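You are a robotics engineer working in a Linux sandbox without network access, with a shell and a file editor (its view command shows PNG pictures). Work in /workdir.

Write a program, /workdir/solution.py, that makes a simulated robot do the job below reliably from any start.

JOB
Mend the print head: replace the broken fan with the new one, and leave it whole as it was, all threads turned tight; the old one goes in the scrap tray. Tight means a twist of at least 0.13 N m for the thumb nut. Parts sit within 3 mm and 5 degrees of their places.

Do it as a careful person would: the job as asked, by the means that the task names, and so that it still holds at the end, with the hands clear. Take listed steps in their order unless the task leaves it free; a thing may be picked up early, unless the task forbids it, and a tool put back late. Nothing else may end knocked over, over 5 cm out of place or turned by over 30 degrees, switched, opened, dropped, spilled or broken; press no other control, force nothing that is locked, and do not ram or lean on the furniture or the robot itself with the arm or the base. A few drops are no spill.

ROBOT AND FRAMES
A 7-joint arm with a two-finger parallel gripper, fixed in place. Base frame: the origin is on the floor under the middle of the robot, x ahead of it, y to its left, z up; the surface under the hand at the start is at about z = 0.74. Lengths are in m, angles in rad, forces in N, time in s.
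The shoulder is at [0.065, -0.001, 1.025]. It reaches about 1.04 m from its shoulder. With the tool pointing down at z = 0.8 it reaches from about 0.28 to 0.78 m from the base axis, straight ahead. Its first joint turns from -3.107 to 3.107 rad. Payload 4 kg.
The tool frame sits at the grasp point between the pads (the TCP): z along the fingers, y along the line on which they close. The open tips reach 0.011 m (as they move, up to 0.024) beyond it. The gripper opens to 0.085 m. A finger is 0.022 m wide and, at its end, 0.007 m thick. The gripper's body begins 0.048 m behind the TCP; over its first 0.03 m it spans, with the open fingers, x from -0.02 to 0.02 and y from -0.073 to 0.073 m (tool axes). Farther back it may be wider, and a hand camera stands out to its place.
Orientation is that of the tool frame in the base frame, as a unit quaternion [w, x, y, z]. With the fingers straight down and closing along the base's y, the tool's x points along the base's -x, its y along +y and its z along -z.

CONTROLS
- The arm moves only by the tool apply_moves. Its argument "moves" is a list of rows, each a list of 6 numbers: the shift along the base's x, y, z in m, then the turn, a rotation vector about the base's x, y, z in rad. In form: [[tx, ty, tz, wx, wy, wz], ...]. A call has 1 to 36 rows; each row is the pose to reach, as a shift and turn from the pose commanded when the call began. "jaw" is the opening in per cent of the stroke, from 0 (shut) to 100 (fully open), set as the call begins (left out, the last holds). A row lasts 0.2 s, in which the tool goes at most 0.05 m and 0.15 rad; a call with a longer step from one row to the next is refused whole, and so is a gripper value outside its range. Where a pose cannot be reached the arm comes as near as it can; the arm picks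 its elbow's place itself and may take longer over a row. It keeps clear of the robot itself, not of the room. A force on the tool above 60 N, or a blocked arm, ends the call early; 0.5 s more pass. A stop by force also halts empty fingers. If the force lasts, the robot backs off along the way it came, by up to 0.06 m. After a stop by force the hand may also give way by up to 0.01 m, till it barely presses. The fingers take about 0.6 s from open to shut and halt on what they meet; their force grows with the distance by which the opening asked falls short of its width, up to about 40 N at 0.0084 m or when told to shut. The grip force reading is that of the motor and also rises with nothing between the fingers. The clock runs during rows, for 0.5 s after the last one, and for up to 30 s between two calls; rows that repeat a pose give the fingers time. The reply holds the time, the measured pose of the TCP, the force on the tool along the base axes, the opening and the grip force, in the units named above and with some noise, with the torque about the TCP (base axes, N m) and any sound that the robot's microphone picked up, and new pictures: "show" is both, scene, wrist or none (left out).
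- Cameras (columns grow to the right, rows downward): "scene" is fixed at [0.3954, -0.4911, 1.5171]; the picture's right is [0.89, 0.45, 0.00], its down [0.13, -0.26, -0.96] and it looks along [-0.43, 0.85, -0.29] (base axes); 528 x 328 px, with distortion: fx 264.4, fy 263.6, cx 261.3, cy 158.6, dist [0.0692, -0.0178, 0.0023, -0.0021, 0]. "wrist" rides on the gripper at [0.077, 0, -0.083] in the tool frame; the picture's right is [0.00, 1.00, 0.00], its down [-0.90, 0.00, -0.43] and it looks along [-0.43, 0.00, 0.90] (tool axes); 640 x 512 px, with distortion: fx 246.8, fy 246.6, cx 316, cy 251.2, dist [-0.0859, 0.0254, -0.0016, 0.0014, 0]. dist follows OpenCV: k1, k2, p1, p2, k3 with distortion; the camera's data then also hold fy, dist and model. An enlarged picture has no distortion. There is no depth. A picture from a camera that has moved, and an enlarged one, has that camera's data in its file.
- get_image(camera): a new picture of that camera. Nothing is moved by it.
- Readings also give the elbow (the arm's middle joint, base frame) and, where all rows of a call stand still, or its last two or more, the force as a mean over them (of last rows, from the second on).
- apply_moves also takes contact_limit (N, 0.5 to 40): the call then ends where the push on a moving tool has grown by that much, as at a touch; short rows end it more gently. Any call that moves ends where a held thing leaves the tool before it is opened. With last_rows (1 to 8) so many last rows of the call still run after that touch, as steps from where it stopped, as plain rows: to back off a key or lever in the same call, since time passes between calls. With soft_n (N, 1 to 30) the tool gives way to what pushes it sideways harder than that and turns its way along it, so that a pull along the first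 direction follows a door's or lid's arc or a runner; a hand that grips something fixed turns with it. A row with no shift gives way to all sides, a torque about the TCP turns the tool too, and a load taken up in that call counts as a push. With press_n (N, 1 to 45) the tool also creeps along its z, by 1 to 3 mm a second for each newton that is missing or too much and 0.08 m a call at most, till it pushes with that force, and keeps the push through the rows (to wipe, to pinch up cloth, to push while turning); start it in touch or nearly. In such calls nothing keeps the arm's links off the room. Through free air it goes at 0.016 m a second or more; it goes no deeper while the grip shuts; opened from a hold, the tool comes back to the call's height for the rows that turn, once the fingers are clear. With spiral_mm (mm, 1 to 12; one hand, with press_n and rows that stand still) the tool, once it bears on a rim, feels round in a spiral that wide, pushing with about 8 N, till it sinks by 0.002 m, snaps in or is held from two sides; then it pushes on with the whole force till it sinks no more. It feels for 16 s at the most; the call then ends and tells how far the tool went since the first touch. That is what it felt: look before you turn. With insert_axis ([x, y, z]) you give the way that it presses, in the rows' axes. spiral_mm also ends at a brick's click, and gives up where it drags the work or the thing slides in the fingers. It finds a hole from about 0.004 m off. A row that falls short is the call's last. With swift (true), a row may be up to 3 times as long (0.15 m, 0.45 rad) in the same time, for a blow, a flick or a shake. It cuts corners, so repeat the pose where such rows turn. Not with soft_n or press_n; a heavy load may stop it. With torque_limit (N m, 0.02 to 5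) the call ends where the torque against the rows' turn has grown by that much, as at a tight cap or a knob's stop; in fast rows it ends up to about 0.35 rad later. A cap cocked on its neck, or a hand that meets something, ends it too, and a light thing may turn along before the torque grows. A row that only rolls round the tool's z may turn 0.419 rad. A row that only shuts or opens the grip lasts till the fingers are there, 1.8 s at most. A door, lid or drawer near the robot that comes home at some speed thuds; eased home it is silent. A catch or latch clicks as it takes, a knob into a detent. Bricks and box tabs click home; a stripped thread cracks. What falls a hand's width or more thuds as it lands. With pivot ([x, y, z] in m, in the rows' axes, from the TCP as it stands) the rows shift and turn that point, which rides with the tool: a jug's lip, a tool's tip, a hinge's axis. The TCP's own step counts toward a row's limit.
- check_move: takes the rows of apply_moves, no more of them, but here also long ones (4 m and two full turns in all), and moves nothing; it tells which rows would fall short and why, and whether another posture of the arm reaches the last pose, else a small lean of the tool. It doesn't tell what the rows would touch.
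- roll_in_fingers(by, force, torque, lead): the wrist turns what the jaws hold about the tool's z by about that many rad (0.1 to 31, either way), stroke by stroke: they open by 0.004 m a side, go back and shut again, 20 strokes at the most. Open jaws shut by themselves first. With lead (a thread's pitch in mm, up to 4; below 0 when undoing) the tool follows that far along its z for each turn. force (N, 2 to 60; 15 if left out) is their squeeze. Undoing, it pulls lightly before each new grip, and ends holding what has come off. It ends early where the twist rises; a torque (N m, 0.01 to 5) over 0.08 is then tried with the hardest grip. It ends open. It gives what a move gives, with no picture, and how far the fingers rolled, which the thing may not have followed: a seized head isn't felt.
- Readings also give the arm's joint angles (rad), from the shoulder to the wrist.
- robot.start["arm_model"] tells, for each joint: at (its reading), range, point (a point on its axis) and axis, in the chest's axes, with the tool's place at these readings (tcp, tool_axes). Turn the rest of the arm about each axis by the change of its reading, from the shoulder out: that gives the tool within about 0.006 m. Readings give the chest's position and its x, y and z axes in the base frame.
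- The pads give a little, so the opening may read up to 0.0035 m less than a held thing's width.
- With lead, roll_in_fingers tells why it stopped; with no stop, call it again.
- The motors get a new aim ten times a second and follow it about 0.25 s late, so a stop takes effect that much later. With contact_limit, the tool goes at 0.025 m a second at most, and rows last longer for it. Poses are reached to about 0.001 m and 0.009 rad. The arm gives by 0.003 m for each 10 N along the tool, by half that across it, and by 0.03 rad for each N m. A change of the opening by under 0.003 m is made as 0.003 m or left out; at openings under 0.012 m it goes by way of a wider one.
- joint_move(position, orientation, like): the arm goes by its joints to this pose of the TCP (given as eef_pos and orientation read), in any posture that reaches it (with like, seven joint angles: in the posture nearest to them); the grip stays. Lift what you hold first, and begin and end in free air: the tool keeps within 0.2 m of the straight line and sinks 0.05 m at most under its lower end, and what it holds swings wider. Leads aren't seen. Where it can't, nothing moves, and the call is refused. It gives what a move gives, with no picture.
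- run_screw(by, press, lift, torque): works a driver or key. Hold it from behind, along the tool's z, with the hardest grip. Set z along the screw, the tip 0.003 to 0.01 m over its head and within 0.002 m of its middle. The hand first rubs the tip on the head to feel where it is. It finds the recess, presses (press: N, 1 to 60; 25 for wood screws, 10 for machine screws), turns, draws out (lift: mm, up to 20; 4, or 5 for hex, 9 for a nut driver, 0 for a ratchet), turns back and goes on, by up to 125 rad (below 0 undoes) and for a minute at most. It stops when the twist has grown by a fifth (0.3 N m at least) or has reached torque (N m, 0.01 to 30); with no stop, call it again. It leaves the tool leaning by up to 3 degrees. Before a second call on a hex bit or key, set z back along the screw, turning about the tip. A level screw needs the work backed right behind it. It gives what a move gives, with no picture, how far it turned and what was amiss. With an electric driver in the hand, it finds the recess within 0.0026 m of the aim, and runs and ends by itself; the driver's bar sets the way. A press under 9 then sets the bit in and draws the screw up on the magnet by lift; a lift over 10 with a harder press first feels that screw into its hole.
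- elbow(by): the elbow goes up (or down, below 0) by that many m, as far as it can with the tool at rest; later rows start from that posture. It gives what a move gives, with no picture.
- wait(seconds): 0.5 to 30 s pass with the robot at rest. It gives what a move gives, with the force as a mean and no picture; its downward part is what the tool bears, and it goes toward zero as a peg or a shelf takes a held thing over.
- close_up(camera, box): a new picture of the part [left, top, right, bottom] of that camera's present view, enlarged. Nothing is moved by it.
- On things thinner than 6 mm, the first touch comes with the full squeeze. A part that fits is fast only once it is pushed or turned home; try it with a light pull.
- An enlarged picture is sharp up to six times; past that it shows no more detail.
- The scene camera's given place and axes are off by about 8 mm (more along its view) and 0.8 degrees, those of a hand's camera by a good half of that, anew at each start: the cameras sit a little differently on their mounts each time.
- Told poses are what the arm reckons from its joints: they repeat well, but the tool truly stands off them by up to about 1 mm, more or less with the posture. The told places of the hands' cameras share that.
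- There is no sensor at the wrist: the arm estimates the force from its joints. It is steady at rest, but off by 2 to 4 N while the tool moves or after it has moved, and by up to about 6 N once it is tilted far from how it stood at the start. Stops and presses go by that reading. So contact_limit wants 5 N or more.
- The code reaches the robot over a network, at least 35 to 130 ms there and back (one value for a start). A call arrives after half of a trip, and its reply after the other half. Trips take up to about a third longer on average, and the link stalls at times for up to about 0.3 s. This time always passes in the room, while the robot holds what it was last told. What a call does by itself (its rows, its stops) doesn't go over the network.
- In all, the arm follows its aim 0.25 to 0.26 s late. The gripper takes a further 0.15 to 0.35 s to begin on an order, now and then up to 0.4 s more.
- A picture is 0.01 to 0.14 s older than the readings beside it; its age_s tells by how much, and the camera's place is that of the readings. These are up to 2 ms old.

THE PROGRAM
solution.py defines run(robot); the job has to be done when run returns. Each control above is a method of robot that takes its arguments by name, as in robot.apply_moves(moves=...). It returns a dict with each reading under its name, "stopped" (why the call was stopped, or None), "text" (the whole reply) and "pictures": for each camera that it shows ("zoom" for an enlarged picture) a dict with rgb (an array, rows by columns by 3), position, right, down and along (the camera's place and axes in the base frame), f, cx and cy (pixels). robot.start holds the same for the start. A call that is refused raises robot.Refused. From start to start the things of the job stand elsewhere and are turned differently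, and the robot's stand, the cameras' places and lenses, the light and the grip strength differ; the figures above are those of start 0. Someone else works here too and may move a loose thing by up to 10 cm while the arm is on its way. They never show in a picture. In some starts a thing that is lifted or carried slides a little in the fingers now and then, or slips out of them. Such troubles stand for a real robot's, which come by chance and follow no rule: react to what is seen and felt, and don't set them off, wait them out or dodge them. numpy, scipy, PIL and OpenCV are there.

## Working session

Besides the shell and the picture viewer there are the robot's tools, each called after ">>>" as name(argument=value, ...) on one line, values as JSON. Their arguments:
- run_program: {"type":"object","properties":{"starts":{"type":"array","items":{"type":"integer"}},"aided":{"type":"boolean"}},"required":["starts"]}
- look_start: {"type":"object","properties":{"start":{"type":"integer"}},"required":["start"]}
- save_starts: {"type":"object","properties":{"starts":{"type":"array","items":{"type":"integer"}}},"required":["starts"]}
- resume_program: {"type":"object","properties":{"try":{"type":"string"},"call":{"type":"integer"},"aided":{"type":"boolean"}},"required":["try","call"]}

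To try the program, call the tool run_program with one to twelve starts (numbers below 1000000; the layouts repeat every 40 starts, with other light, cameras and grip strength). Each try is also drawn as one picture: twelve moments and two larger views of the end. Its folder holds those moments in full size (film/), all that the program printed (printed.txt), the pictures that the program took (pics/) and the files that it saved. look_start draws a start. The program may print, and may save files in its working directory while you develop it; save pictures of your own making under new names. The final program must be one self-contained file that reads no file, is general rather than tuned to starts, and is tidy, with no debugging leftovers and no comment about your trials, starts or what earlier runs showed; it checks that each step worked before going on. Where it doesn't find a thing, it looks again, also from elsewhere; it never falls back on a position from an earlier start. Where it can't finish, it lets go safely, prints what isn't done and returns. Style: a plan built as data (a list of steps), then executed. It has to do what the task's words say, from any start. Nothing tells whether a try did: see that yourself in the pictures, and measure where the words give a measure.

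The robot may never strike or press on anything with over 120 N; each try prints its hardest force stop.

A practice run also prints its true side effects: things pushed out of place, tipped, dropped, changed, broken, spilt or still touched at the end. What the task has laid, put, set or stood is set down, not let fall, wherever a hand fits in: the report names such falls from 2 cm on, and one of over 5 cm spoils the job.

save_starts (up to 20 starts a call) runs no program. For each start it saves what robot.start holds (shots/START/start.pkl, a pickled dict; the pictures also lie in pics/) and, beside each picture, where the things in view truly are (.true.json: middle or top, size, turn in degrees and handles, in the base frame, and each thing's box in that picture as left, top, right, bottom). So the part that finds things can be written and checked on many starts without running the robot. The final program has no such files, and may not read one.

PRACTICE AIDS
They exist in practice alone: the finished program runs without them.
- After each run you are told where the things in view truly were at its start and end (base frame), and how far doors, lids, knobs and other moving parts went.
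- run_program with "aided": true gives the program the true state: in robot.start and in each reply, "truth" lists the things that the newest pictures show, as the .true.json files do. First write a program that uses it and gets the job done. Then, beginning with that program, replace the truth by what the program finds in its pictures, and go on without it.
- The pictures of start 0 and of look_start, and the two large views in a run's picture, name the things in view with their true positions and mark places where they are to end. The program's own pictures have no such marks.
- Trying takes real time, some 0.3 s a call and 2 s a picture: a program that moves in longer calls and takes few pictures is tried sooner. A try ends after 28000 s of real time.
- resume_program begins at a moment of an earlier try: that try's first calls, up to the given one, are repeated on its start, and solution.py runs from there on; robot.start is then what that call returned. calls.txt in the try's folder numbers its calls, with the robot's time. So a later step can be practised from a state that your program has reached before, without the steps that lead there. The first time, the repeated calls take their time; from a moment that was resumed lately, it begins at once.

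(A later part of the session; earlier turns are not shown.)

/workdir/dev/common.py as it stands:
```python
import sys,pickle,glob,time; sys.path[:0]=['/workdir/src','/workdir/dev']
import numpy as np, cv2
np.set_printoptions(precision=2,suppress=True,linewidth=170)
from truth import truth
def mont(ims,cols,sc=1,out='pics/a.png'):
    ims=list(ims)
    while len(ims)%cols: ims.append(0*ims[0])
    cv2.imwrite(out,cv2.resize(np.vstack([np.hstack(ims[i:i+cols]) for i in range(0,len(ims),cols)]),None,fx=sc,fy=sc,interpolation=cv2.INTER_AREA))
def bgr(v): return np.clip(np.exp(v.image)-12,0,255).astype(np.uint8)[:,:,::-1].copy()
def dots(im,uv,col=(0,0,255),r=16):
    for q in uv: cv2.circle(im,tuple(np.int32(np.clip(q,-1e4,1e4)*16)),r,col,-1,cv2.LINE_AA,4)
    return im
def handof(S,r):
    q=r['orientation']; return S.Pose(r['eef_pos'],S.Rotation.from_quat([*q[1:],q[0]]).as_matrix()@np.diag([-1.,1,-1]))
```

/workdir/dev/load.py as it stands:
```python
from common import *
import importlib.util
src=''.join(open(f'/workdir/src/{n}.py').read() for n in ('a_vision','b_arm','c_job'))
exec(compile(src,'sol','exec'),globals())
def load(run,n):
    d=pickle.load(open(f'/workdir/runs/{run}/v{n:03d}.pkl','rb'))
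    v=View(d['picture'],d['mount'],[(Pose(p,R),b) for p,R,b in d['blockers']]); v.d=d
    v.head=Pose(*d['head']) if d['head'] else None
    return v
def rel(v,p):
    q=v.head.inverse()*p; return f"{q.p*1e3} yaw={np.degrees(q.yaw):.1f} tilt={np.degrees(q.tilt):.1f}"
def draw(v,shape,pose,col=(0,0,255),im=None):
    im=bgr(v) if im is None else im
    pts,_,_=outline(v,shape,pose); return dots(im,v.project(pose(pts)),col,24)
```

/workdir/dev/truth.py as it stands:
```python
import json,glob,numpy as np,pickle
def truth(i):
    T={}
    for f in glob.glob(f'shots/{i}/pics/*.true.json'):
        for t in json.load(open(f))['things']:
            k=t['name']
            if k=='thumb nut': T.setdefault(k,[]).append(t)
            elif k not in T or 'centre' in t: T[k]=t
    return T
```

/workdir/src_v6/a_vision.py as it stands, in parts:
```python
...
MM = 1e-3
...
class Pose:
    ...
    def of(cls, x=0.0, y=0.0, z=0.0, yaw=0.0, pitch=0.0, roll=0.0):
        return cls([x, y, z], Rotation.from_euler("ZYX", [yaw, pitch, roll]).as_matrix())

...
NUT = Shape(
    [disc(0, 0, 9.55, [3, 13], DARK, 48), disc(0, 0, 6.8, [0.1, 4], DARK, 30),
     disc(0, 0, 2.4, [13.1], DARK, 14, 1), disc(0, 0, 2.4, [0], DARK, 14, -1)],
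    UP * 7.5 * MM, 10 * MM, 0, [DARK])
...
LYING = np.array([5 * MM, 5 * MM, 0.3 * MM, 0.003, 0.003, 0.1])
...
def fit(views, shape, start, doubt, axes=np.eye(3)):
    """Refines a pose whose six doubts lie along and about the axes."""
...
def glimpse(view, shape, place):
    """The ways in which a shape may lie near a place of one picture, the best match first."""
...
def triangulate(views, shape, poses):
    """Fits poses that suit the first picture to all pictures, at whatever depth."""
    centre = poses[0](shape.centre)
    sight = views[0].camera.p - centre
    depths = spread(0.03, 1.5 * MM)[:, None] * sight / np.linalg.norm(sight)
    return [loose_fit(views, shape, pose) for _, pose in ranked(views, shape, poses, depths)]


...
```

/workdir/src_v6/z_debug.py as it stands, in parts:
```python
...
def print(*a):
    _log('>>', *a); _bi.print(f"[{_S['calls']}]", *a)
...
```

View /workdir/pics/a.png

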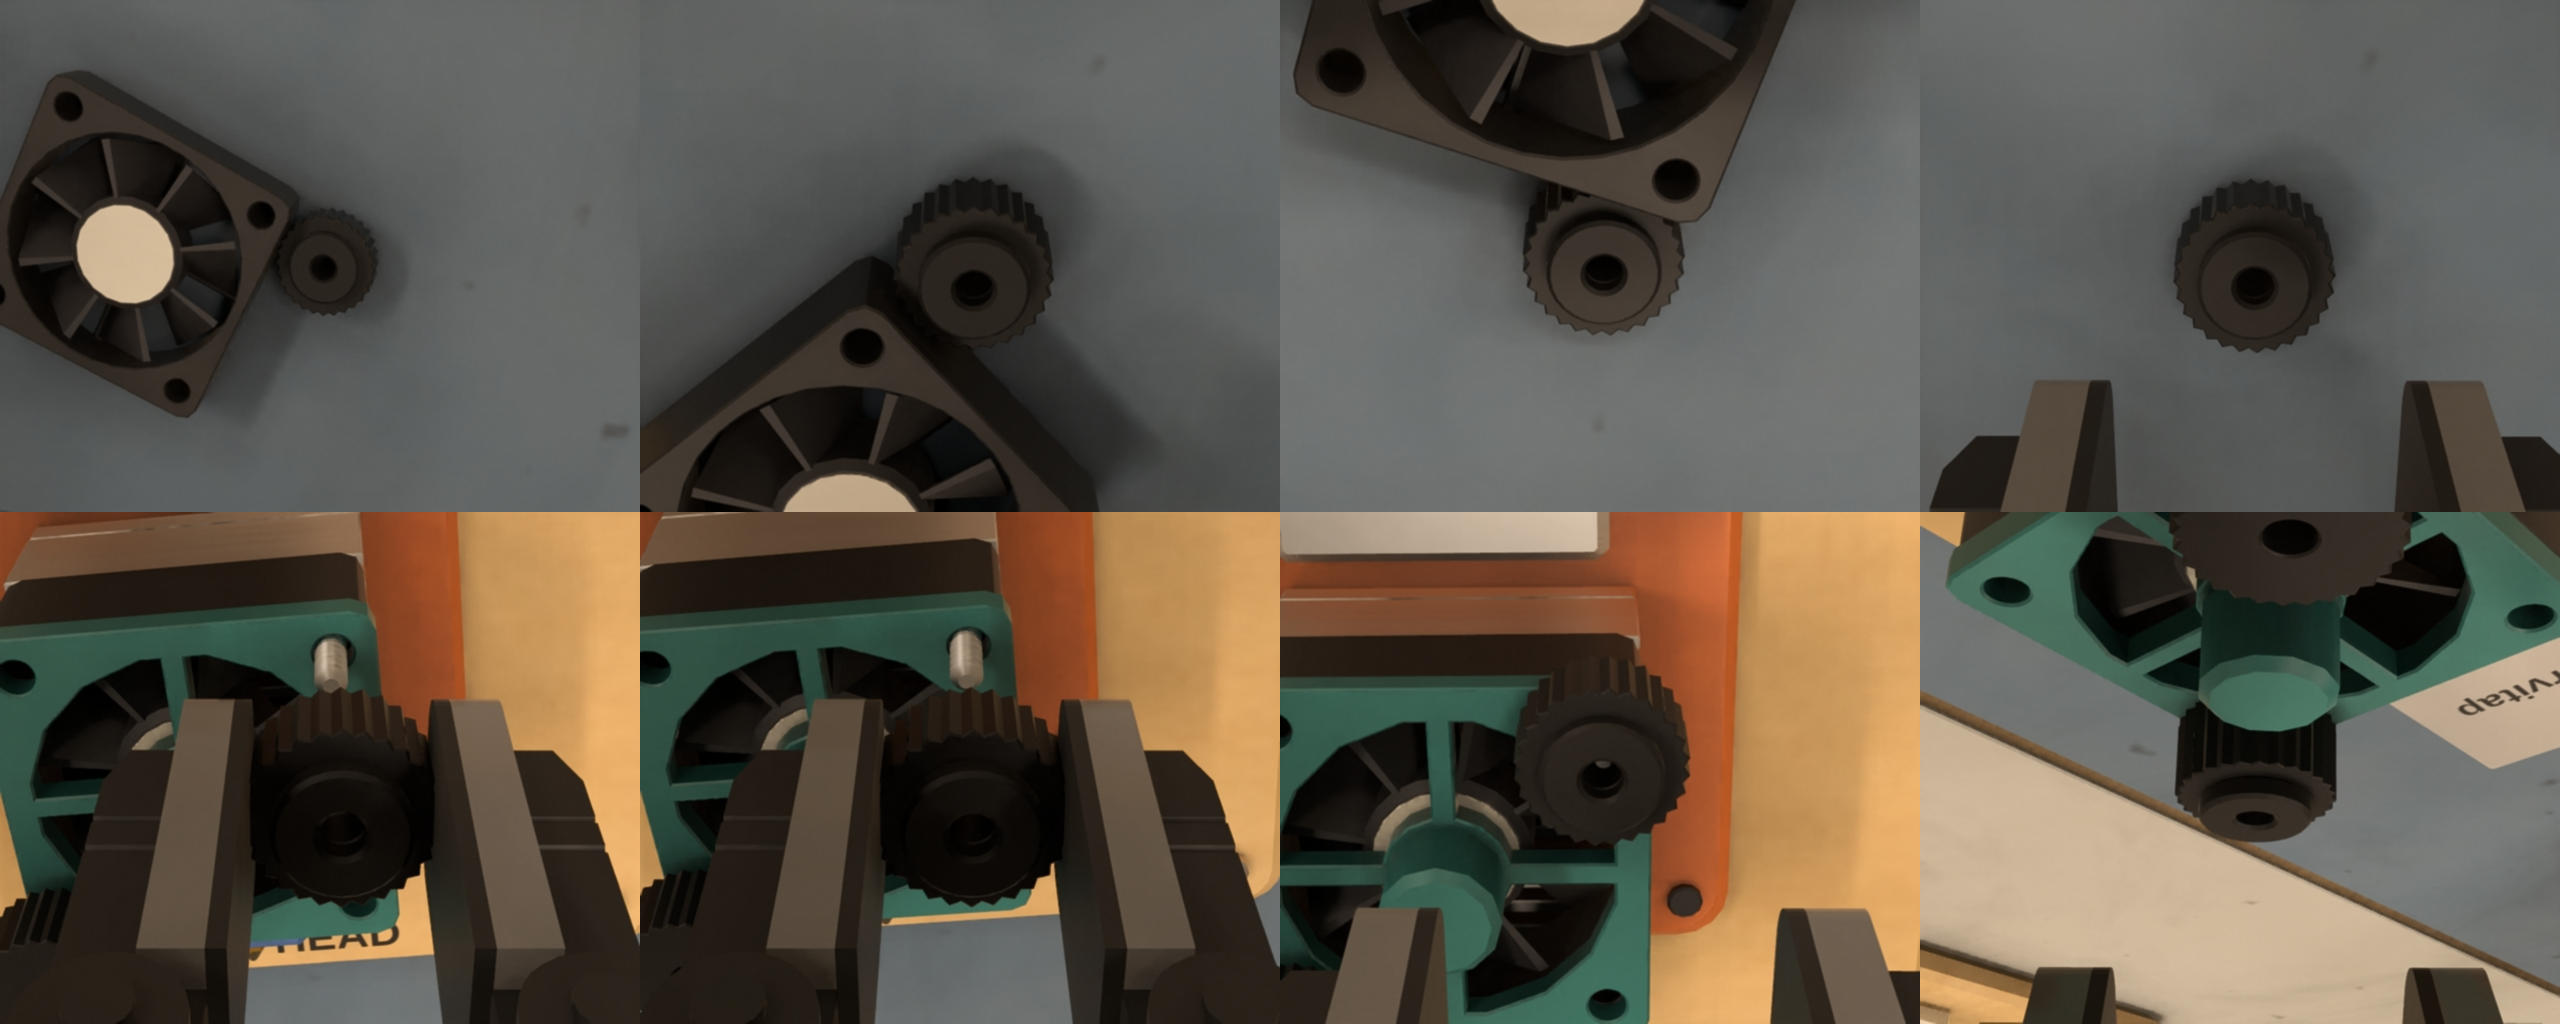

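```bash
cd /workdir && cat src/a_vision.py
```

```text
"""Replaces the print head's broken fan with the new one.

Everything is found with the wrist camera, by fitting the outlines of the parts
to its pictures. The job itself is the list PLAN at the end of the file.

A part's frame has its origin in the middle of its underside. The head's frame
has its origin on the bench under the fan, with y toward the motor. The hand's
frame sits at the TCP, with z up along the fingers and x away from the camera.
"""
from collections import namedtuple

import cv2
import numpy as np
from scipy import ndimage
from scipy.optimize import least_squares
from scipy.spatial.transform import Rotation

MM = 1e-3
QUARTER = np.pi / 2
UP = np.array([0.0, 0.0, 1.0])
BENCH_HEIGHT = 0.74


class Trouble(Exception):
    """An attempt went wrong in a way that another attempt may mend."""


class Failure(Exception):
    """The job cannot go on."""


# ---------------------------------------------------------------- geometry

def rotation(vector):
    return cv2.Rodrigues(np.asarray(vector, float))[0]


def direction(bearing):
    return np.array([np.cos(bearing), np.sin(bearing), 0.0])


def nearest(angle, to, period=2 * np.pi):
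    """The angle, shifted by whole periods to lie nearest to another."""
    return angle + period * round((to - angle) / period)


def apart(a, b):
    """Horizontal distance between points."""
    return np.linalg.norm((np.asarray(a) - b)[..., :2], axis=-1)


def grid(xs, ys, zs=(0.0,)):
    return np.stack(np.meshgrid(xs, ys, zs, indexing="ij"), -1).reshape(-1, 3)


def spread(half, step):
    count = int(round(half / step))
    return np.arange(-count, count + 1) * step


class Pose:
    def __init__(self, p, R):
        self.p, self.R = np.array(p, float), R

    @classmethod
    def of(cls, x=0.0, y=0.0, z=0.0, yaw=0.0, pitch=0.0, roll=0.0):
        return cls([x, y, z], Rotation.from_euler("ZYX", [yaw, pitch, roll]).as_matrix())

    @property
    def yaw(self):
        return np.arctan2(-self.R[0, 1], self.R[1, 1])

    @property
    def tilt(self):
        return np.arccos(np.clip(self.R[2, 2], -1, 1))

    def __call__(self, points):
        return np.asarray(points) @ self.R.T + self.p

    def __mul__(self, other):
        return Pose(self(other.p), self.R @ other.R)

    def local(self, points):
        return (np.asarray(points) - self.p) @ self.R

    def inverse(self):
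        return Pose(-self.p @ self.R, self.R.T)

    def upright(self):
        return Pose.of(*self.p, self.yaw)

    def backed(self, distance):
        return self.shifted(self.R[:, 2] * distance)

    def shifted(self, shift):
        return Pose(self.p + shift, self.R)

    def raised(self, height):
        return self.shifted(UP * height)

    def turned(self, vector, about):
        R = rotation(vector)
        return Pose(about + R @ (self.p - about), R @ self.R)

    def nudged(self, twist):
        """Shifted and turned a little along and about its own axes."""
        return self * Pose(twist[:3], rotation(twist[3:]))


def behind(eye, points, boxes):
    """Which points the boxes (x0, x1, y0, y1, z0, z1) hide from the eye."""
    hidden = np.zeros(len(points), bool)
    rays = eye - points
    rays[abs(rays) < 1e-9] = 1e-9
    for box in boxes:
        a, b = (box[0::2] - points) / rays, (box[1::2] - points) / rays
        enter, leave = np.minimum(a, b).max(1), np.maximum(a, b).min(1)
        hidden |= (enter < leave) & (enter < 1) & (leave > 0.004)
    return hidden


def gaps(boxes, points):
    """How far each point lies outside each box; negative inside it."""
    sides = np.maximum(boxes[:, None, 0::2] - points, points - boxes[:, None, 1::2])
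    return np.linalg.norm(sides.clip(0), axis=2) + sides.max(2).clip(None, 0)


def box_points(boxes, count=5):
    return np.vstack([grid(*(np.linspace(box[k], box[k + 1], count) for k in (0, 2, 4)))
                      for box in boxes])


def flat_grid(half, step):
    return grid(spread(half, step), spread(half, step))


# ------------------------------------------------------------------ shapes

# Directions in log colour in which a thing exceeds its surroundings.
DARK = np.array([-0.5, -0.5, -0.5])
TEAL = np.array([-0.7, 0.7, 0.0])
RED = np.array([1.0, -1.0, 0.0])
WARM = np.array([0.7, 0.0, -0.7])
BEIGE = np.array([-0.4, 1.9, -1.5])

# A convex piece of a shape: a part of its body (face 0) or a mark on its top (1) or underside (-1).
Piece = namedtuple("Piece", "corners cue samples face")
Shape = namedtuple("Shape", "pieces centre radius symmetry cues")


def slab(x0, x1, y0, y1, rounding, levels, cue, samples, face=0):
    """A prism on a rounded rectangle, given in mm."""
    angles = (np.arange(32) + 0.5) * np.pi / 16
    cos, sin = np.cos(angles), np.sin(angles)
    x = np.where(cos > 0, x1 - rounding, x0 + rounding) + 1.004 * rounding * cos
    y = np.where(sin > 0, y1 - rounding, y0 + rounding) + 1.004 * rounding * sin
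    corners = np.vstack([np.c_[x, y, np.full(32, z)] for z in levels])
    return Piece(corners * MM, cue, samples, face)


def disc(x, y, r, levels, cue, samples, face=0):
    return slab(x - r, x + r, y - r, y + r, r, levels, cue, samples, face)


FAN_MARKS = [disc(0, 0, 9.56, [15], -DARK, 28, 1)] + [
    disc(x, y, 2.4, [level], DARK, 8, face)
    for x in (-20, 20) for y in (-20, 20) for level, face in ((15, 1), (0, -1))]

HEAD = Shape(
    [slab(-75.2, 75.2, -75.1, 90.2, 8, [0.5, 16], WARM, 80),
     slab(-39.9, 39.9, -34.9, 79.9, 6, [20.5, 23], RED, 70, 1),
     *[disc(x, y, 3.9, [19.5, 21], -WARM, 10, 1) for x in (-63, 63) for y in (-62.8, 78)],
     *[disc(x, y, 2.7, [25, 26], DARK, 10, 1) for x in (-33, 33) for y in (-27, 70)]],
    np.array([0, 7.5, 18]) * MM, 90 * MM, 1, [BEIGE, WARM])
TRAY = Shape([slab(-65, 65, -55, 55, 7, [1, 27], RED, 100)], UP * 14 * MM, 65 * MM, 2, [RED])
NUT = Shape(
    [disc(0, 0, 9.55, [3, 13], DARK, 48), disc(0, 0, 6.8, [0.1, 4], DARK, 30),
     disc(0, 0, 2.4, [13.1], DARK, 14, 1), disc(0, 0, 2.4, [0], DARK, 14, -1)],
    UP * 7.5 * MM, 10 * MM, 0, [DARK])
GUARD = Shape(
    [slab(-25.4, 25.4, -25.4, 25.4, 3.5, [0.8, 4], TEAL, 100), disc(0, 0, 7, [4, 16], TEAL, 24),
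     disc(0, 0, 6.8, [16], TEAL - DARK / 2, 20, 1)],
    UP * 3 * MM, 28 * MM, 4, [TEAL])
NEW_FAN = Shape(
    [slab(-25, 25, -25, 25, 3.4, [0.6, 15], DARK, 72), *FAN_MARKS],
    UP * 7.5 * MM, 28 * MM, 4, [DARK])
OLD_FAN = Shape(
    [disc(0, 0, 22.5, [15], DARK, 40, 1), disc(0, 0, 22.5, [0], DARK, 40, -1), *FAN_MARKS],
    UP * 7.5 * MM, 28 * MM, 4, [BEIGE, DARK])

# Solids as boxes. The head: board, plate, heat sink, motor, hot end and the two studs.
HEAD_BOXES = np.array([[-75, 75, -75, 90, 0, 18], [-40, 40, -35, 80, 18, 24],
                       [-25, 25, -25, 25, 27, 44], [-22, 22, 36, 80, 27, 48],
                       [-12, 12, -54, -26, 27, 44], [-23, -17, -23, -17, 44, 71],
                       [17, 23, 17, 23, 44, 71]]) * MM
TRAY_BOXES = np.array([[-65, 65, -55, -48, 0, 28], [-65, 65, 48, 55, 0, 28],
                       [-65, -58, -55, 55, 0, 28], [58, 65, -55, 55, 0, 28],
                       [-58, 58, -48, 48, 0, 4]]) * MM
STACK_BOXES = np.array([[-30, 30, -30, 30, 27, 76]]) * MM
NUT_BOXES = np.array([[-9.7, 9.7, -9.7, 9.7, 0, 13]]) * MM
GUARD_BOXES = np.array([[-25.4, 25.4, -25.4, 25.4, 0, 4], [-7, 7, -7, 7, 4, 16]]) * MM
FAN_BOXES = np.array([[-25, 25, -25, 25, 0, 15]]) * MM
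CAMERA_BOX = np.array([-100, -40, -25, 25, 62, 110]) * MM


def tip_depth(width):
    """How far the fingertips reach beyond the TCP at an opening."""
    return np.interp(width, [0.021, 0.036, 0.051, 0.068, 0.085],
                     [0.0239, 0.0228, 0.0205, 0.0166, 0.0108])


def hand_boxes(width):
    """The gripper as boxes in the hand's frame."""
    y, z = width / 2, -tip_depth(width)
    left = np.array([[-0.0115, 0.0115, y + 0.001, y + 0.008, z, z + 0.04],
                     [-0.009, 0.009, y + 0.007, y + 0.018, z + 0.004, z + 0.04],
                     [-0.02, 0.02, y + 0.001, y + 0.035, z + 0.036, 0.08]])
    right = left[:, [0, 1, 3, 2, 4, 5]] * [1, 1, -1, -1, 1, 1]
    return np.vstack([left, right, [-0.03, 0.03, -0.045, 0.045, 0.045, 0.08],
                      [-0.045, 0.045, -0.045, 0.045, 0.08, 0.2],
                      [-0.05, 0.05, -0.05, 0.05, 0.23, 0.36]])


def hand_points(width):
    return box_points(np.vstack([hand_boxes(width), CAMERA_BOX]))


# ------------------------------------------------------------------ vision

class View:
    """A picture, its camera, and the things (pose, boxes) that block its sight."""

    def __init__(self, picture, mount, blockers):
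        u, _, vt = np.linalg.svd(np.c_[picture["right"], picture["down"], picture["along"]])
        self.told = Pose(picture["position"], u @ vt)
        self.camera = self.told.nudged(mount)
        self.focal = np.array([picture["f"], picture.get("fy", picture["f"])])
        self.middle = np.array([picture["cx"], picture["cy"]])
        self.distortion = np.array(picture.get("dist", np.zeros(5)), float)
        self.image = cv2.GaussianBlur(np.log(picture["rgb"].astype(np.float32) + 12), (0, 0), 0.8)
        self.size = np.array(self.image.shape[1::-1])
        self.blockers = blockers

    def project(self, points):
        q = self.camera.local(points)
        depth = np.maximum(q[..., 2], 1e-3)
        x, y = q[..., 0] / depth, q[..., 1] / depth
        k1, k2, p1, p2, k3 = self.distortion
        r2 = np.minimum(x * x + y * y, 5.0)
        radial = 1 + r2 * (k1 + r2 * (k2 + r2 * k3))
        u = x * radial + 2 * p1 * x * y + p2 * (r2 + 2 * x * x)
        v = y * radial + 2 * p2 * x * y + p1 * (r2 + 2 * y * y)
        return np.stack([u, v], -1) * self.focal + self.middle

    def scale(self, point):
        """Pixels per metre at a point."""
        return self.focal[0] / max(self.camera.local(point)[2], 0.03)

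    def sees(self, points):
        pixels = self.project(points)
        seen = (pixels > 3).all(1) & (pixels < self.size - 4).all(1)
        for pose, boxes in self.blockers:
            seen[seen] = ~behind(pose.local(self.camera.p), pose.local(points[seen]), boxes)
        return seen

    def colours(self, pixels):
        flat = pixels.reshape(-1, 2).astype(np.float32)
        rows = np.pad(flat, ((0, -len(flat) % 1024), (0, 0))).reshape(-1, 1024, 2)
        values = cv2.remap(self.image, rows, None, cv2.INTER_LINEAR,
                           borderMode=cv2.BORDER_REPLICATE)
        return values.reshape(-1, 3)[:len(flat)].reshape(*pixels.shape[:-1], 3)


def outline(view, shape, pose):
    """Visible points of a shape's outline, their outward normals in the picture, their cues."""
    eye = pose.local(view.camera.p)
    rows, body = [np.zeros((0, 9))], []
    for corners, cue, samples, face in shape.pieces:
        sight = eye - corners.mean(0)
        if face and face * sight[2] < 0.3 * np.linalg.norm(sight):
            continue
        pixels = view.project(pose(corners))
        loop = cv2.convexHull(pixels.astype(np.float32), returnPoints=False)[:, 0]
        loop = np.append(loop, loop[0])
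        sides = np.diff(pixels[loop], axis=0)
        lengths = np.linalg.norm(sides, axis=1) + 1e-9
        normals = sides[:, ::-1] * [1, -1] / lengths[:, None]
        ends = np.cumsum(lengths)
        along = (np.arange(samples) + 0.5) / samples * ends[-1]
        k = np.searchsorted(ends, along)
        back = ((ends[k] - along) / lengths[k])[:, None]
        points = corners[loop[k + 1]] * (1 - back) + corners[loop[k]] * back
        rows.append(np.hstack([points, normals[k], np.tile([*cue, face], (samples, 1))]))
        if not face:
            body.append((normals, (pixels[loop[1:]] * normals).sum(1)))
    table = np.vstack(rows)
    pixels = view.project(pose(table[:, :3]))
    keep = view.sees(pose(table[:, :3]))
    for normals, limits in body:
        inside = (pixels @ normals.T - limits).max(1) < -0.3 * MM * view.scale(pose.p)
        keep &= ~inside | (table[:, 8] != 0)
    return table[keep, :3], table[keep, 3:5], table[keep, 5:8]


def usual_samples(shape):
    return sum(piece.samples for piece in shape.pieces if piece.face >= 0)


def search_step(shape):
    return 2 * MM + shape.radius / 20


def contrast(view, shape, pose, shifts):
    """How well a shape's outline stands out in a picture, for each shift of a pose."""
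    points, normals, cues = outline(view, shape, pose)
    if len(points) < 8:
        return np.zeros(len(shifts))
    gap = normals * max(1.5, 0.7 * search_step(shape) * view.scale(pose.p))
    pixels = view.project(pose(points) + shifts[:, None])
    steps = ((view.colours(pixels - gap) - view.colours(pixels + gap)) * cues).sum(-1)
    return np.clip(steps, -0.1, 0.35).sum(1) / max(len(points), 0.4 * usual_samples(shape))


def ranked(views, shape, poses, shifts):
    """Each pose at its best shift, with its contrast, the best first."""
    found = []
    for pose in poses:
        scores = np.mean([contrast(view, shape, pose, shifts) for view in views], axis=0)
        found.append((scores.max(), pose.shifted(shifts[scores.argmax()])))
    return sorted(found, key=lambda entry: -entry[0])


def seek(view, shape, poses, shifts):
    return ranked([view], shape, poses, shifts)[0][1]


def find_edges(view, pixels, normals, cues, reach):
    """Offset to the best edge along each normal, and that edge's strength from 0 to 1."""
    offsets = np.arange(-reach - 2, reach + 3.0)
    lines = pixels[:, None] + offsets[:, None] * normals[:, None]
    aside = (normals[:, ::-1] * [1.2, -1.2])[:, None]
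    colours = sum(view.colours(lines + k * aside) for k in (-1, 0, 1)) / 3
    profile = (colours * cues[:, None]).sum(-1)
    slope = profile[:, :-2] - profile[:, 2:]
    left, middle, right = slope[:, :-2], slope[:, 1:-1], slope[:, 2:]
    offsets = offsets[2:-2]
    merit = np.where((middle >= left) & (middle > right), middle, 0)
    k = (merit * np.exp(-0.5 * (offsets / reach) ** 2)).argmax(1)
    a, b, c, strength = (m[np.arange(len(k)), k] for m in (left, middle, right, merit))
    fraction = np.clip(0.5 * (a - c) / np.minimum(a - 2 * b + c, -1e-6), -0.5, 0.5)
    return offsets[k] + fraction, np.where(strength > 0.04, np.minimum(strength / 0.2, 1), 0)


# Doubts of a fit: shifts along and turns about x, y and z.
STANDING = np.array([5 * MM, 5 * MM, 5 * MM, 0.01, 0.01, 0.03])
LYING = np.array([5 * MM, 5 * MM, 0.3 * MM, 0.003, 0.003, 0.1])
LOOSE = np.array([4 * MM, 4 * MM, 4 * MM, 0.1, 0.1, 0.1])
SEATED = np.array([0.5 * MM, 0.5 * MM, 3 * MM, 0.03, 0.03, 0.03])
THREADED = np.array([0.1 * MM, 0.1 * MM, 3 * MM, 0.01, 0.01, 0.01])
HELD = np.array([0.35 * MM, 1 * MM, 3 * MM, 0.01, 0.05, 0.02])

# A fitted pose; the share of its outline that lies on edges; how much of the pictures it explains.
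Match = namedtuple("Match", "pose share merit")


def fit(views, shape, start, doubt, axes=np.eye(3)):
    """Refines a pose whose six doubts lie along and about the axes."""
    centre = start(shape.centre)

    def posed(x):
        twist = x * doubt
        return start.turned(axes @ twist[3:], centre).shifted(axes @ twist[:3])

    def misses(x):
        pose = posed(x)
        return np.concatenate([((view.project(pose(points)) - edges) * normals).sum(1)
                               for view, points, normals, edges in traces])

    x = np.zeros(6)
    for narrowing in (1.2, 0.8, 0.5, 0.3, 0.25, 0.25):
        traces, strength, scale = [], [], []
        for view in views:
            points, normals, cues = outline(view, shape, posed(x))
            if len(points) >= 12:
                pixels = view.project(posed(x)(points))
                reach = max(2, int(narrowing * search_step(shape) * view.scale(centre)))
                offsets, found = find_edges(view, pixels, normals, cues, reach)
                traces.append((view, points, normals, pixels + normals * offsets[:, None]))
                strength += list(found)
                scale += [view.scale(centre)] * len(found)
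        if not traces:
            return Match(start, 0.0, 0.0)
        strength, scale, miss = np.array(strength), np.array(scale), misses(x)
        tolerance = np.maximum(0.8, narrowing * search_step(shape) * scale / 5)
        slopes = np.column_stack([(misses(x + 0.01 * e) - miss) / 0.01 for e in np.eye(6)])
        step, weight = np.zeros(6), strength
        for _ in range(5):
            step = np.linalg.solve(slopes.T * weight @ slopes + np.eye(6),
                                   -slopes.T * weight @ miss - x)
            weight = strength / (1 + ((miss + slopes @ step) / tolerance) ** 2)
        x = x + step
    agree = (abs(misses(x)) < np.maximum(1.0, 0.5 * MM * scale)) & (strength > 0.3)
    share = agree.sum() / max(len(agree), 0.3 * usual_samples(shape) * len(views))
    return Match(posed(x), share, (agree - 0.4).sum())


def best_fit(view, shape, starts, doubt, axes=np.eye(3)):
    """The best of the fits from several starts, given as pairs (trust, pose)."""
    matches = [(trust, fit([view], shape, start, doubt, axes)) for trust, start in starts]
    return max(matches, key=lambda entry: entry[0] * entry[1].merit)[1]


def loose_fit(views, shape, start):
    """A fit that is free every way. A nut counts for less where it is not all of one hue."""
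    pose, share, merit = fit(views, shape, start, LOOSE)
    if shape is not NUT:
        return Match(pose, share, merit)
    rim = shape.pieces[0].corners
    inside = pose(np.vstack([rim.mean(0) + (rim - rim.mean(0)) * k for k in (0.85, 0.65, 0.4)]))
    strays = []
    for view in views:
        colours = view.colours(view.project(inside))
        hues = colours - colours.mean(1, keepdims=True)
        strays += list(view.sees(inside)
                       & (np.linalg.norm(hues - np.median(hues, axis=0), axis=1) > 0.1))
    purity = np.interp(np.mean(strays), [0.12, 0.5], [1, 0.25])
    return Match(pose, share * purity, merit * purity)


def headings(shape, spacing=None):
    """The turns about a shape's own axis that a search has to try."""
    if not shape.symmetry:
        return np.zeros(1)
    spacing = spacing or 1.3 * search_step(shape) / shape.radius
    return np.arange(0, 2 * np.pi / shape.symmetry, spacing)


def attitudes(shape, centre, spacing=None):
    """Poses of a shape about its centre: upright, or tumbled every way in steps of the spacing."""
    leans = [np.zeros(3)]
    for tilt in np.linspace(0, np.pi, 1 + 2 * round(QUARTER / spacing))[1:] if spacing else ():
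        count = max(1, round(2 * np.pi * np.sin(tilt) / spacing))
        leans += [tilt * direction(2 * np.pi * k / count) for k in range(count)]
    spins = [Pose.of(*-shape.centre).turned(UP * yaw, np.zeros(3))
             for yaw in headings(shape, spacing)]
    return [Pose(centre, rotation(lean)) * spin for lean in leans for spin in spins]


def blobs(view, shape, level, ground):
    """Places at a height where a patch of a shape's colour and size stands out from the ground."""
    cell = max(2.5 * MM, shape.radius / 10)
    points = flat_grid(0.6, cell) + [*view.camera.p[:2], level]
    seen = view.sees(points).reshape(len(spread(0.6, cell)), -1)
    colours = view.colours(view.project(points)) - ground

    def mean(values, radius):
        weight, total = (cv2.GaussianBlur(m.astype(np.float32), (0, 0), radius / cell)
                         for m in (seen, values.reshape(seen.shape) * seen))
        return total / (weight + 0.02)

    places, strengths = [], []
    for cue in shape.cues:
        excess = (colours @ cue).clip(0)
        response = (mean(excess, 0.55 * shape.radius) - mean(excess, 1.4 * shape.radius)) * seen
        peaks = response == ndimage.maximum_filter(response, int(1.5 * shape.radius / cell))
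        peaks &= response > 0.02
        places += list(points[peaks.ravel()])
        strengths += list(response[peaks])
    return [places[k] for k in np.argsort(strengths)[::-1][:60]]


def candidates(view, shape, places):
    """Rough upright poses of a shape at places of a picture, the most likely first."""
    shifts = flat_grid(0.55 * shape.radius, search_step(shape))
    found = [ranked([view], shape, attitudes(shape, place), shifts)[0] for place in places]
    return [pose for score, pose in sorted(found, key=lambda entry: -entry[0]) if score > 0.1]


def glimpse(view, shape, place):
    """The ways in which a shape may lie near a place of one picture, the best match first."""
    shifts = flat_grid(0.3 * shape.radius + 4 * MM, search_step(shape))
    poses = [pose for _, pose in ranked([view], shape, attitudes(shape, place, 0.35), shifts)]
    flat = [next(pose for pose in poses if side * pose.R[2, 2] > 0.99) for side in (1, -1)]
    matches = [loose_fit([view], shape, pose) for pose in poses[:16] + flat]
    return sorted(matches, key=lambda match: -match.merit)


def triangulate(views, shape, poses):
    """Fits poses that suit the first picture to all pictures, at whatever depth."""
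    centre = poses[0](shape.centre)
    sight = views[0].camera.p - centre
    depths = spread(0.03, 1.5 * MM)[:, None] * sight / np.linalg.norm(sight)
    return [loose_fit(views, shape, pose) for _, pose in ranked(views, shape, poses, depths)]


def rummage(views, shape, centre):
    """Fits a shape to all pictures, starting from every attitude near a place."""
    shifts = grid(*[spread(6 * MM, 2 * MM)] * 3)
    starts = ranked(views, shape, attitudes(shape, centre, 0.35), shifts)
    return [loose_fit(views, shape, pose) for _, pose in starts[:100]]


def settled(pose, shape, floor):
    """A measured pose, made exact where it is nearly upright or nearly on a floor."""
    if shape is OLD_FAN and pose.tilt > QUARTER:
        # Scrap may lie either way up, so whichever face shows counts as its top.
        pose = pose.turned(pose.R[:, 0] * np.pi, pose(shape.centre))
    if pose.tilt < 0.08:
        pose = pose.upright()
        return pose.raised(floor - pose.p[2]) if pose.p[2] < floor + 2 * MM else pose
    if not shape.symmetry:
        return Pose.of(*pose.p, np.arctan2(pose.R[1, 2], pose.R[0, 2]), pose.tilt)
    return pose
```

```bash
cd /workdir && cat > dev/t40.py <<'E'
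import sys; sys.path.insert(0,'dev')
from load import *
vs=[load('035_start48',n) for n in (22,29,30)]
h=vs[0].head
c=h(np.array([-153.1,-81.4,6.2])*MM)
g=glimpse(vs[0],NUT,h(np.array([-154,-81.7,7.4])*MM))
for m in g[:18]: print('g',round(m.share,2),round(m.merit),rel(vs[0],m.pose))
for m in sorted(triangulate(vs,NUT,[m.pose for m in g]),key=lambda m:-m.merit)[:10]: print('t',round(m.share,2),round(m.merit),rel(vs[0],m.pose))
up=Pose.of(*c[:2],h.p[2]); dn=Pose.of(*c[:2],h.p[2]+13*MM,0,np.pi)
for p in (up,dn):
    m=fit(vs,NUT,p,LYING); print('flat',round(m.share,2),round(m.merit),rel(vs[0],m.pose))
    for n in (22,29,30,55):
        v=load('035_start48',n); m1=fit([v],NUT,m.pose,LYING); print('  ',n,round(m1.share,2),round(m1.merit))
E
python3 dev/t40.py
```

```text
g 0.97 35 [-152.53  -79.53   22.2 ] yaw=22.8 tilt=177.4
g 0.95 34 [-152.62  -79.71   21.48] yaw=-138.5 tilt=177.7
g 0.95 34 [-152.82  -80.55    1.41] yaw=45.4 tilt=2.8
g 0.95 34 [-152.41  -80.95   -0.12] yaw=46.2 tilt=4.8
g 0.95 34 [-152.58  -80.76    0.48] yaw=40.4 tilt=3.8
g 0.95 34 [-152.57  -79.56   22.01] yaw=124.6 tilt=177.2
g 0.95 34 [-152.62  -79.71   21.48] yaw=-138.5 tilt=177.7
g 0.94 33 [-152.54  -80.98    0.1 ] yaw=46.8 tilt=3.6
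g 0.94 33 [-152.54  -80.98    0.1 ] yaw=46.8 tilt=3.6
g 0.92 32 [-152.6   -80.83    1.77] yaw=45.8 tilt=2.2
g 0.9 31 [-152.52  -79.73   21.47] yaw=-77.5 tilt=177.8
g 0.75 22 [-149.56  -74.93   12.22] yaw=59.9 tilt=116.0
g 0.78 21 [-156.67  -81.1     0.91] yaw=43.9 tilt=18.8
g 0.72 21 [-150.44  -74.44   12.75] yaw=80.0 tilt=116.8
g 0.77 20 [-156.47  -88.44   11.93] yaw=70.5 tilt=91.3
g 0.69 19 [-149.47  -76.06   10.91] yaw=56.3 tilt=124.4
g 0.69 18 [-154.12  -80.22    9.37] yaw=46.9 tilt=11.8
g 0.68 18 [-158.94  -77.12   16.99] yaw=-77.7 tilt=119.9
t 0.89 85 [-152.22  -80.94   -1.24] yaw=39.7 tilt=7.4
t 0.89 85 [-152.3   -80.91   -1.27] yaw=45.1 tilt=7.2
t 0.89 85 [-152.24  -81.01   -1.23] yaw=52.7 tilt=7.0
t 0.88 84 [-152.17  -80.93   -1.22] yaw=43.2 tilt=7.6
t 0.88 83 [-152.27  -80.92   -1.26] yaw=44.7 tilt=7.3
t 0.87 82 [-153.08  -81.37   13.93] yaw=-138.6 tilt=178.4
t 0.87 82 [-153.08  -81.37   13.93] yaw=-138.6 tilt=178.4
t 0.87 81 [-152.23  -80.84   -1.25] yaw=47.2 tilt=7.7
t 0.87 81 [-152.23  -80.84   -1.25] yaw=47.2 tilt=7.7
t 0.87 81 [-152.3   -80.89   -1.2 ] yaw=51.9 tilt=7.1
flat 0.77 65 [-153.1   -81.46   -1.5 ] yaw=41.1 tilt=0.1
   22 0.94 33
   29 0.74 21
   30 0.84 21
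   55 0.94 33
flat 0.84 75 [-153.06  -81.58   13.7 ] yaw=45.1 tilt=179.9
   22 0.89 30
   29 0.89 30
   30 0.96 27
   55 1.0 37
```

```bash
cd /workdir && grep -H "examine .*NUT" runs/*/log.txt | sed 's/runs\///; s/\/log.txt://' | awk '{print}' | sed -E 's/ +/ /g' | cut -c1-170 | wc -l; grep -H "examine .*NUT" runs/0{2[6-9],3}*/log.txt | sed 's/runs\///; s/\/log.txt://' | sed -E 's/ +/ /g; s/\| truth.*//' | cut -c1-150 | head -70; ls dev; cat dev/common.py
```

```text
211
028_start0 examine [22, 29, 30] NUT share=0.96 merit=104 [-121.4 73.1 1. ] yaw=41.7 tilt=0.3 centre=[-121.4 73.1 8.5] 
028_start11 examine [18, 24, 25] NUT share=1.00 merit=112 [-116.7 -1.2 0.4] yaw=43.3 tilt=1.0 centre=[-116.9 -1.2 7.9] 
028_start11 examine [28, 34, 35] NUT share=0.98 merit=109 [-56.3 -26.7 18.3] yaw=54.6 tilt=0.8 centre=[-56.4 -26.7 25.8] 
028_start12 examine [16, 24, 25] NUT share=0.97 merit=107 [-110.3 -15. 0.4] yaw=43.3 tilt=0.6 centre=[-110.4 -15. 7.9] 
028_start18 examine [16, 24, 25] NUT share=0.94 merit=100 [-119.7 -0.1 0.8] yaw=49.9 tilt=0.6 centre=[-119.7 -0.2 8.3] 
028_start18 examine [30, 36, 37] NUT share=0.92 merit=98 [-119.3 56. 0.4] yaw=37.8 tilt=0.7 centre=[-119.3 56. 7.9] 
028_start20 examine [16, 22, 23] NUT share=0.91 merit=96 [-60.4 -11.6 18.8] yaw=50.2 tilt=0.9 centre=[-60.4 -11.7 26.3] 
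028_start20 examine [30, 37, 38] NUT share=0.91 merit=95 [20.1 20.3 66.9] yaw=48.7 tilt=0.5 centre=[20.1 20.2 74.4] 
028_start22 examine [17, 23, 24] NUT share=0.88 merit=81 [-145.4 9.4 10.1] yaw=141.2 tilt=89.9 centre=[-151.3 14. 10.1] 
028_start22 examine [29, 36, 37] NUT share=1.00 merit=112 [-148. -86.9 0.8] yaw=47.4 tilt=0.2 centre=[-148. -86.8 8.3] 
028_start23 examine [17, 23, 24] NUT share=0.94 merit=101 [-158.5 -43.9 13.3] yaw=-142.2 tilt=178.9 centre=[-158.4 -44. 5.8] 
028_start23 examine [29, 35, 36] NUT share=0.90 merit=92 [-151.7 -30.6 10.5] yaw=27.3 tilt=89.8 centre=[-145.1 -27.2 10.5] 
028_start23 examine [46, 52, 53] NUT share=0.88 merit=88 [-161.7 -28.3 10.2] yaw=10.0 tilt=90.2 centre=[-169.1 -29.7 10.2] 
028_start4 examine [44, 51, 52] NUT share=0.87 merit=88 [-99.9 -36.1 0.7] yaw=44.0 tilt=1.3 centre=[-99.8 -36.2 8.2] 
030_start12 examine [44, 47, 48] NUT share=0.62 merit=24 [ 12.9 -14. 56.9] yaw=55.1 tilt=74.1 centre=[ 7.9 -8.8 59. ] 
030_start12 examine [54, 59, 60] NUT share=0.55 merit=23 [-2. -5.5 59. ] yaw=73.2 tilt=93.6 centre=[ -4.3 -12.6 58.5] 
030_start12 examine [51, 61, 62] NUT share=0.53 merit=22 [-11.8 -0.8 75.4] yaw=62.0 tilt=71.1 centre=[-13.4 -7.7 77.9] 
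030_start12 examine [56, 63, 64] NUT share=0.27 merit=-6 [-320.9 82.7 27.7] yaw=27.8 tilt=122.9 centre=[-326.8 80.5 23.6] 
030_start12 examine [66, 74, 75] NUT share=0.60 merit=31 [-9.5 -1.2 73.6] yaw=53.7 tilt=76.7 centre=[-12.4 -7.8 75.3] 
030_start12 examine [72, 76, 77] NUT share=0.59 merit=31 [-14.5 1. 78.2] yaw=92.7 tilt=85.2 centre=[-13.5 -6.4 78.8] 
030_start12 examine [68, 78, 79] NUT share=0.48 merit=20 [ 4.6 -4.1 57. ] yaw=32.4 tilt=80.8 centre=[10.1 -9.1 58.2] 
030_start12 examine [85, 88, 89] NUT share=0.30 merit=1 [-329. 76.6 2.1] yaw=54.5 tilt=30.8 centre=[-330.4 80.2 8.5] 
030_start12 examine [81, 90, 91] NUT share=0.21 merit=-1 [-281.6 -13.1 8.6] yaw=41.6 tilt=62.5 centre=[-287.5 -16.1 12. ] 
030_start12 examine [87, 92, 93] NUT share=0.21 merit=-2 [-255.2 128.8 31.3] yaw=-117.1 tilt=99.0 centre=[-252.3 122. 30.1] 
030_start12 examine [95, 103, 104] NUT share=0.55 merit=20 [-15.1 -8.4 70. ] yaw=-30.1 tilt=120.7 centre=[-8.8 -7. 66.2] 
030_start12 examine [102, 105, 106] NUT share=0.42 merit=13 [-20.2 11.3 50.2] yaw=105.0 tilt=115.2 centre=[-20. 18.1 47. ] 
030_start12 examine [108, 115, 116] NUT share=0.65 merit=38 [-12.4 -0.3 74. ] yaw=58.9 tilt=65.9 centre=[-13.7 -7. 77.1] 
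030_start12 examine [120, 125, 126] NUT share=0.51 merit=18 [-8.5 -0.9 73.6] yaw=58.0 tilt=74.4 centre=[-11.5 -7.4 75.6] 
030_start12 examine [119, 127, 128] NUT share=0.33 merit=4 [-282.7 -12.3 10.8] yaw=36.2 tilt=62.1 centre=[-288.5 -15.5 14.3] 
030_start12 examine [123, 129, 130] NUT share=0.32 merit=-7 [-329.1 80. 14. ] yaw=33.5 tilt=62.0 centre=[-335.3 77.7 17.6] 
030_start12 examine [134, 139, 140] NUT share=0.46 merit=13 [-12.7 13.1 57. ] yaw=68.3 tilt=60.6 centre=[-8.4 8.2 60.7] 
030_start12 examine [148, 150, 151] NUT share=0.23 merit=2 [-333.9 78. -0.8] yaw=45.4 tilt=36.0 centre=[-330.5 80.8 5.3] 
030_start12 examine [145, 152, 153] NUT share=0.17 merit=-4 [-282.6 -13.3 8. ] yaw=41.8 tilt=57.5 centre=[-288.4 -15.9 12. ] 
030_start12 examine [155, 162, 163] NUT share=0.65 merit=37 [-16. -13.3 73.1] yaw=100.6 tilt=93.1 centre=[-16.9 -5.8 72.7] 
030_start12 examine [166, 173, 174] NUT share=0.40 merit=19 [ 0. -11.2 63.6] yaw=41.1 tilt=24.5 centre=[-2.2 -9.1 70.4] 
030_start12 examine [171, 175, 176] NUT share=0.22 merit=-6 [-339.7 76.4 19.8] yaw=28.3 tilt=116.3 centre=[-333.8 79.6 16.5] 
030_start12 examine [169, 177, 178] NUT share=0.36 merit=14 [ 16.3 -11.9 57. ] yaw=53.2 tilt=85.7 centre=[10.3 -7.4 57.6] 
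030_start12 examine [186, 187, 188] NUT share=0.49 merit=12 [-10.4 -21.5 53. ] yaw=50.3 tilt=34.5 centre=[-11.2 -17.3 59.2] 
030_start12 examine [181, 189, 190] NUT share=0.40 merit=12 [18.6 -3.1 63.5] yaw=-16.6 tilt=92.0 centre=[11.4 -1.1 63.2] 
030_start12 examine [197, 200, 201] NUT share=0.19 merit=-2 [-281.6 -13. 8.5] yaw=29.2 tilt=64.1 centre=[-287.6 -16. 11.8] 
030_start12 examine [198, 202, 203] NUT share=0.25 merit=-4 [-332.5 79.4 10. ] yaw=38.3 tilt=66.3 centre=[-338.7 76.5 13.1] 
030_start12 examine [192, 204, 205] NUT share=0.18 merit=-4 [-284.3 -7.9 8.5] yaw=33.5 tilt=63.7 centre=[-290.3 -10.8 11.9] 
030_start12 examine [207, 214, 215] NUT share=0.61 merit=32 [-15.9 -13. 73.3] yaw=95.1 tilt=90.5 centre=[-16.5 -5.6 73.3] 
030_start12 examine [220, 228, 229] NUT share=0.87 merit=86 [-135.9 -27.8 9.8] yaw=0.6 tilt=89.9 centre=[-143.4 -27.9 9.8] 
030_start12 examine [234, 241, 242] NUT share=0.96 merit=105 [-149.3 -29. 0.3] yaw=45.5 tilt=0.3 centre=[-149.3 -29. 7.8] 
030_start23 examine [62, 65, 66] NUT share=0.53 merit=23 [-3.2 20.5 68.1] yaw=27.1 tilt=53.9 centre=[-8.7 18. 72.5] 
030_start23 examine [61, 67, 68] NUT share=0.59 merit=22 [ 3.1 4.3 65.5] yaw=71.1 tilt=126.4 centre=[ 6.2 9.5 61.1] 
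030_start23 examine [64, 69, 70] NUT share=0.41 merit=16 [ 17.4 -11.3 58.3] yaw=-18.3 tilt=83.4 centre=[11.3 -7.1 59.1] 
030_start23 examine [77, 79, 80] NUT share=0.57 merit=29 [-6.5 12.5 69.4] yaw=151.0 tilt=122.3 centre=[-9.3 18.2 65.4] 
030_start23 examine [74, 81, 82] NUT share=0.36 merit=9 [ -4. -17.7 68.6] yaw=-137.4 tilt=171.0 centre=[ -2.8 -17.4 61.1] 
030_start23 examine [89, 91, 92] NUT share=0.02 merit=-6 [-225.8 168.8 -1.3] yaw=-11.8 tilt=84.7 centre=[-232.5 172.1 -0.6] 
030_start23 examine [85, 93, 94] NUT share=0.48 merit=12 [-13.1 -8.2 66.3] yaw=-137.6 tilt=133.5 centre=[-10.7 -13.1 61.2] 
030_start23 examine [90, 95, 96] NUT share=0.00 merit=-11 [-281.4 67.7 -6.3] yaw=46.8 tilt=25.5 centre=[-282.4 70.8 0.5] 
030_start23 examine [99, 106, 107] NUT share=0.51 merit=20 [-3.1 23.3 68.9] yaw=40.2 tilt=67.7 centre=[-8.2 18.6 71.8] 
030_start23 examine [98, 108, 109] NUT share=0.51 merit=18 [-11.2 22.6 65.4] yaw=13.2 tilt=71.3 centre=[-5.2 18.8 67.8] 
030_start23 examine [104, 110, 111] NUT share=0.52 merit=19 [-12. 13.3 71.8] yaw=40.6 tilt=97.2 centre=[-6.5 18.2 70.9] 
030_start23 examine [119, 120, 121] NUT share=0.55 merit=28 [-4.8 12.5 71.8] yaw=-172.6 tilt=117.0 centre=[-8.2 18.2 68.4] 
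030_start23 examine [113, 122, 123] NUT share=0.34 merit=17 [ 5.8 -5.5 56.4] yaw=40.8 tilt=84.1 centre=[ 11.1 -10.8 57.2] 
030_start23 examine [117, 124, 125] NUT share=0.48 merit=20 [ 3.5 4.1 62.9] yaw=63.0 tilt=117.6 centre=[ 7.2 9.6 59.5] 
030_start23 examine [132, 133, 134] NUT share=0.48 merit=18 [19. -6.6 57.6] yaw=2.1 tilt=76.3 centre=[12.2 -4. 59.4] 
030_start23 examine [131, 135, 136] NUT share=0.04 merit=-10 [-218.7 170.4 30.1] yaw=167.6 tilt=98.0 centre=[-223. 176.4 29. ] 
030_start23 examine [142, 145, 146] NUT share=0.08 merit=-5 [-169.6 77.3 4.4] yaw=-3.8 tilt=86.5 centre=[-162.2 76.2 4.9] 
030_start23 examine [141, 147, 148] NUT share=0.20 merit=2 [-188.8 28.5 27.6] yaw=-50.8 tilt=111.9 centre=[-195.3 31.1 24.8] 
030_start23 examine [139, 149, 150] NUT share=0.21 merit=2 [-188.2 28.2 26.6] yaw=-50.2 tilt=110.6 centre=[-194.7 31. 24. ] 
030_start23 examine [152, 159, 160] NUT share=0.55 merit=29 [-7.8 16.9 60.9] yaw=32.6 tilt=9.5 centre=[-7.9 18.1 68.3] 
030_start23 examine [155, 161, 162] NUT share=0.60 merit=31 [-7.6 13.7 71.6] yaw=-65.1 tilt=89.6 centre=[-10.2 20.7 71.7] 
030_start23 examine [153, 163, 164] NUT share=0.52 merit=14 [-13.8 -6.9 70.9] yaw=111.4 tilt=138.1 centre=[-13.6 -11.9 65.3] 
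030_start23 examine [173, 174, 175] NUT share=0.56 merit=26 [-5.5 14.6 70.8] yaw=107.4 tilt=89.9 centre=[-7.8 21.7 70.8] 
030_start23 examine [172, 176, 177] NUT share=0.51 merit=20 [-13. 19.9 70.3] yaw=-30.9 tilt=135.4 centre=[-7.8 19.3 64.9] 
030_start23 examine [171, 178, 179] NUT share=0.56 merit=16 [ -5. -15.7 50.6] yaw=46.5 tilt=15.6 centre=[ -3.9 -17.4 57.9] 
brief.py
common.py
drop.py
ev.py
exam.pkl
held.pkl
inhand.pkl
inhand.py
leaf.py
lib0.py
lib1.py
lib2.py
load.py
m0.npy
m1.npy
mont.py
ortho0.py
p_stroke.py
p_torque.py
p_torque2.py
probe_unflip.py
probe_unflip2.py
ripple.py
show.py
t1.py
t10.py
t11.py
t12.py
t13.py
t14.py
t15.py
t16.py
t17.py
t18.py
t19.py
t2.py
t20.py
t21.py
t22.py
t23.py
t24.py
t25.py
t26.py
t27.py
t28.py
t3.py
t30.py
t31.py
t32.py
t33.py
t34.py
t35.py
t36.py
t37.py
t38.py
t39.py
t4.py
t40.py
t5.py
t6.py
t7.py
t8.py
t9.py
tight.py
truth.py
vis0.py
vis1.py
wides.pkl
import sys,pickle,glob,time; sys.path[:0]=['/workdir/src','/workdir/dev']
import numpy as np, cv2
np.set_printoptions(precision=2,suppress=True,linewidth=170)
from truth import truth
def mont(ims,cols,sc=1,out='pics/a.png'):
    ims=list(ims)
    while len(ims)%cols: ims.append(0*ims[0])
    cv2.imwrite(out,cv2.resize(np.vstack([np.hstack(ims[i:i+cols]) for i in range(0,len(ims),cols)]),None,fx=sc,fy=sc,interpolation=cv2.INTER_AREA))
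def bgr(v): return np.clip(np.exp(v.image)-12,0,255).astype(np.uint8)[:,:,::-1].copy()
def dots(im,uv,col=(0,0,255),r=16):
    for q in uv: cv2.circle(im,tuple(np.int32(np.clip(q,-1e4,1e4)*16)),r,col,-1,cv2.LINE_AA,4)
    return im
def handof(S,r):
    q=r['orientation']; return S.Pose(r['eef_pos'],S.Rotation.from_quat([*q[1:],q[0]]).as_matrix()@np.diag([-1.,1,-1]))
```

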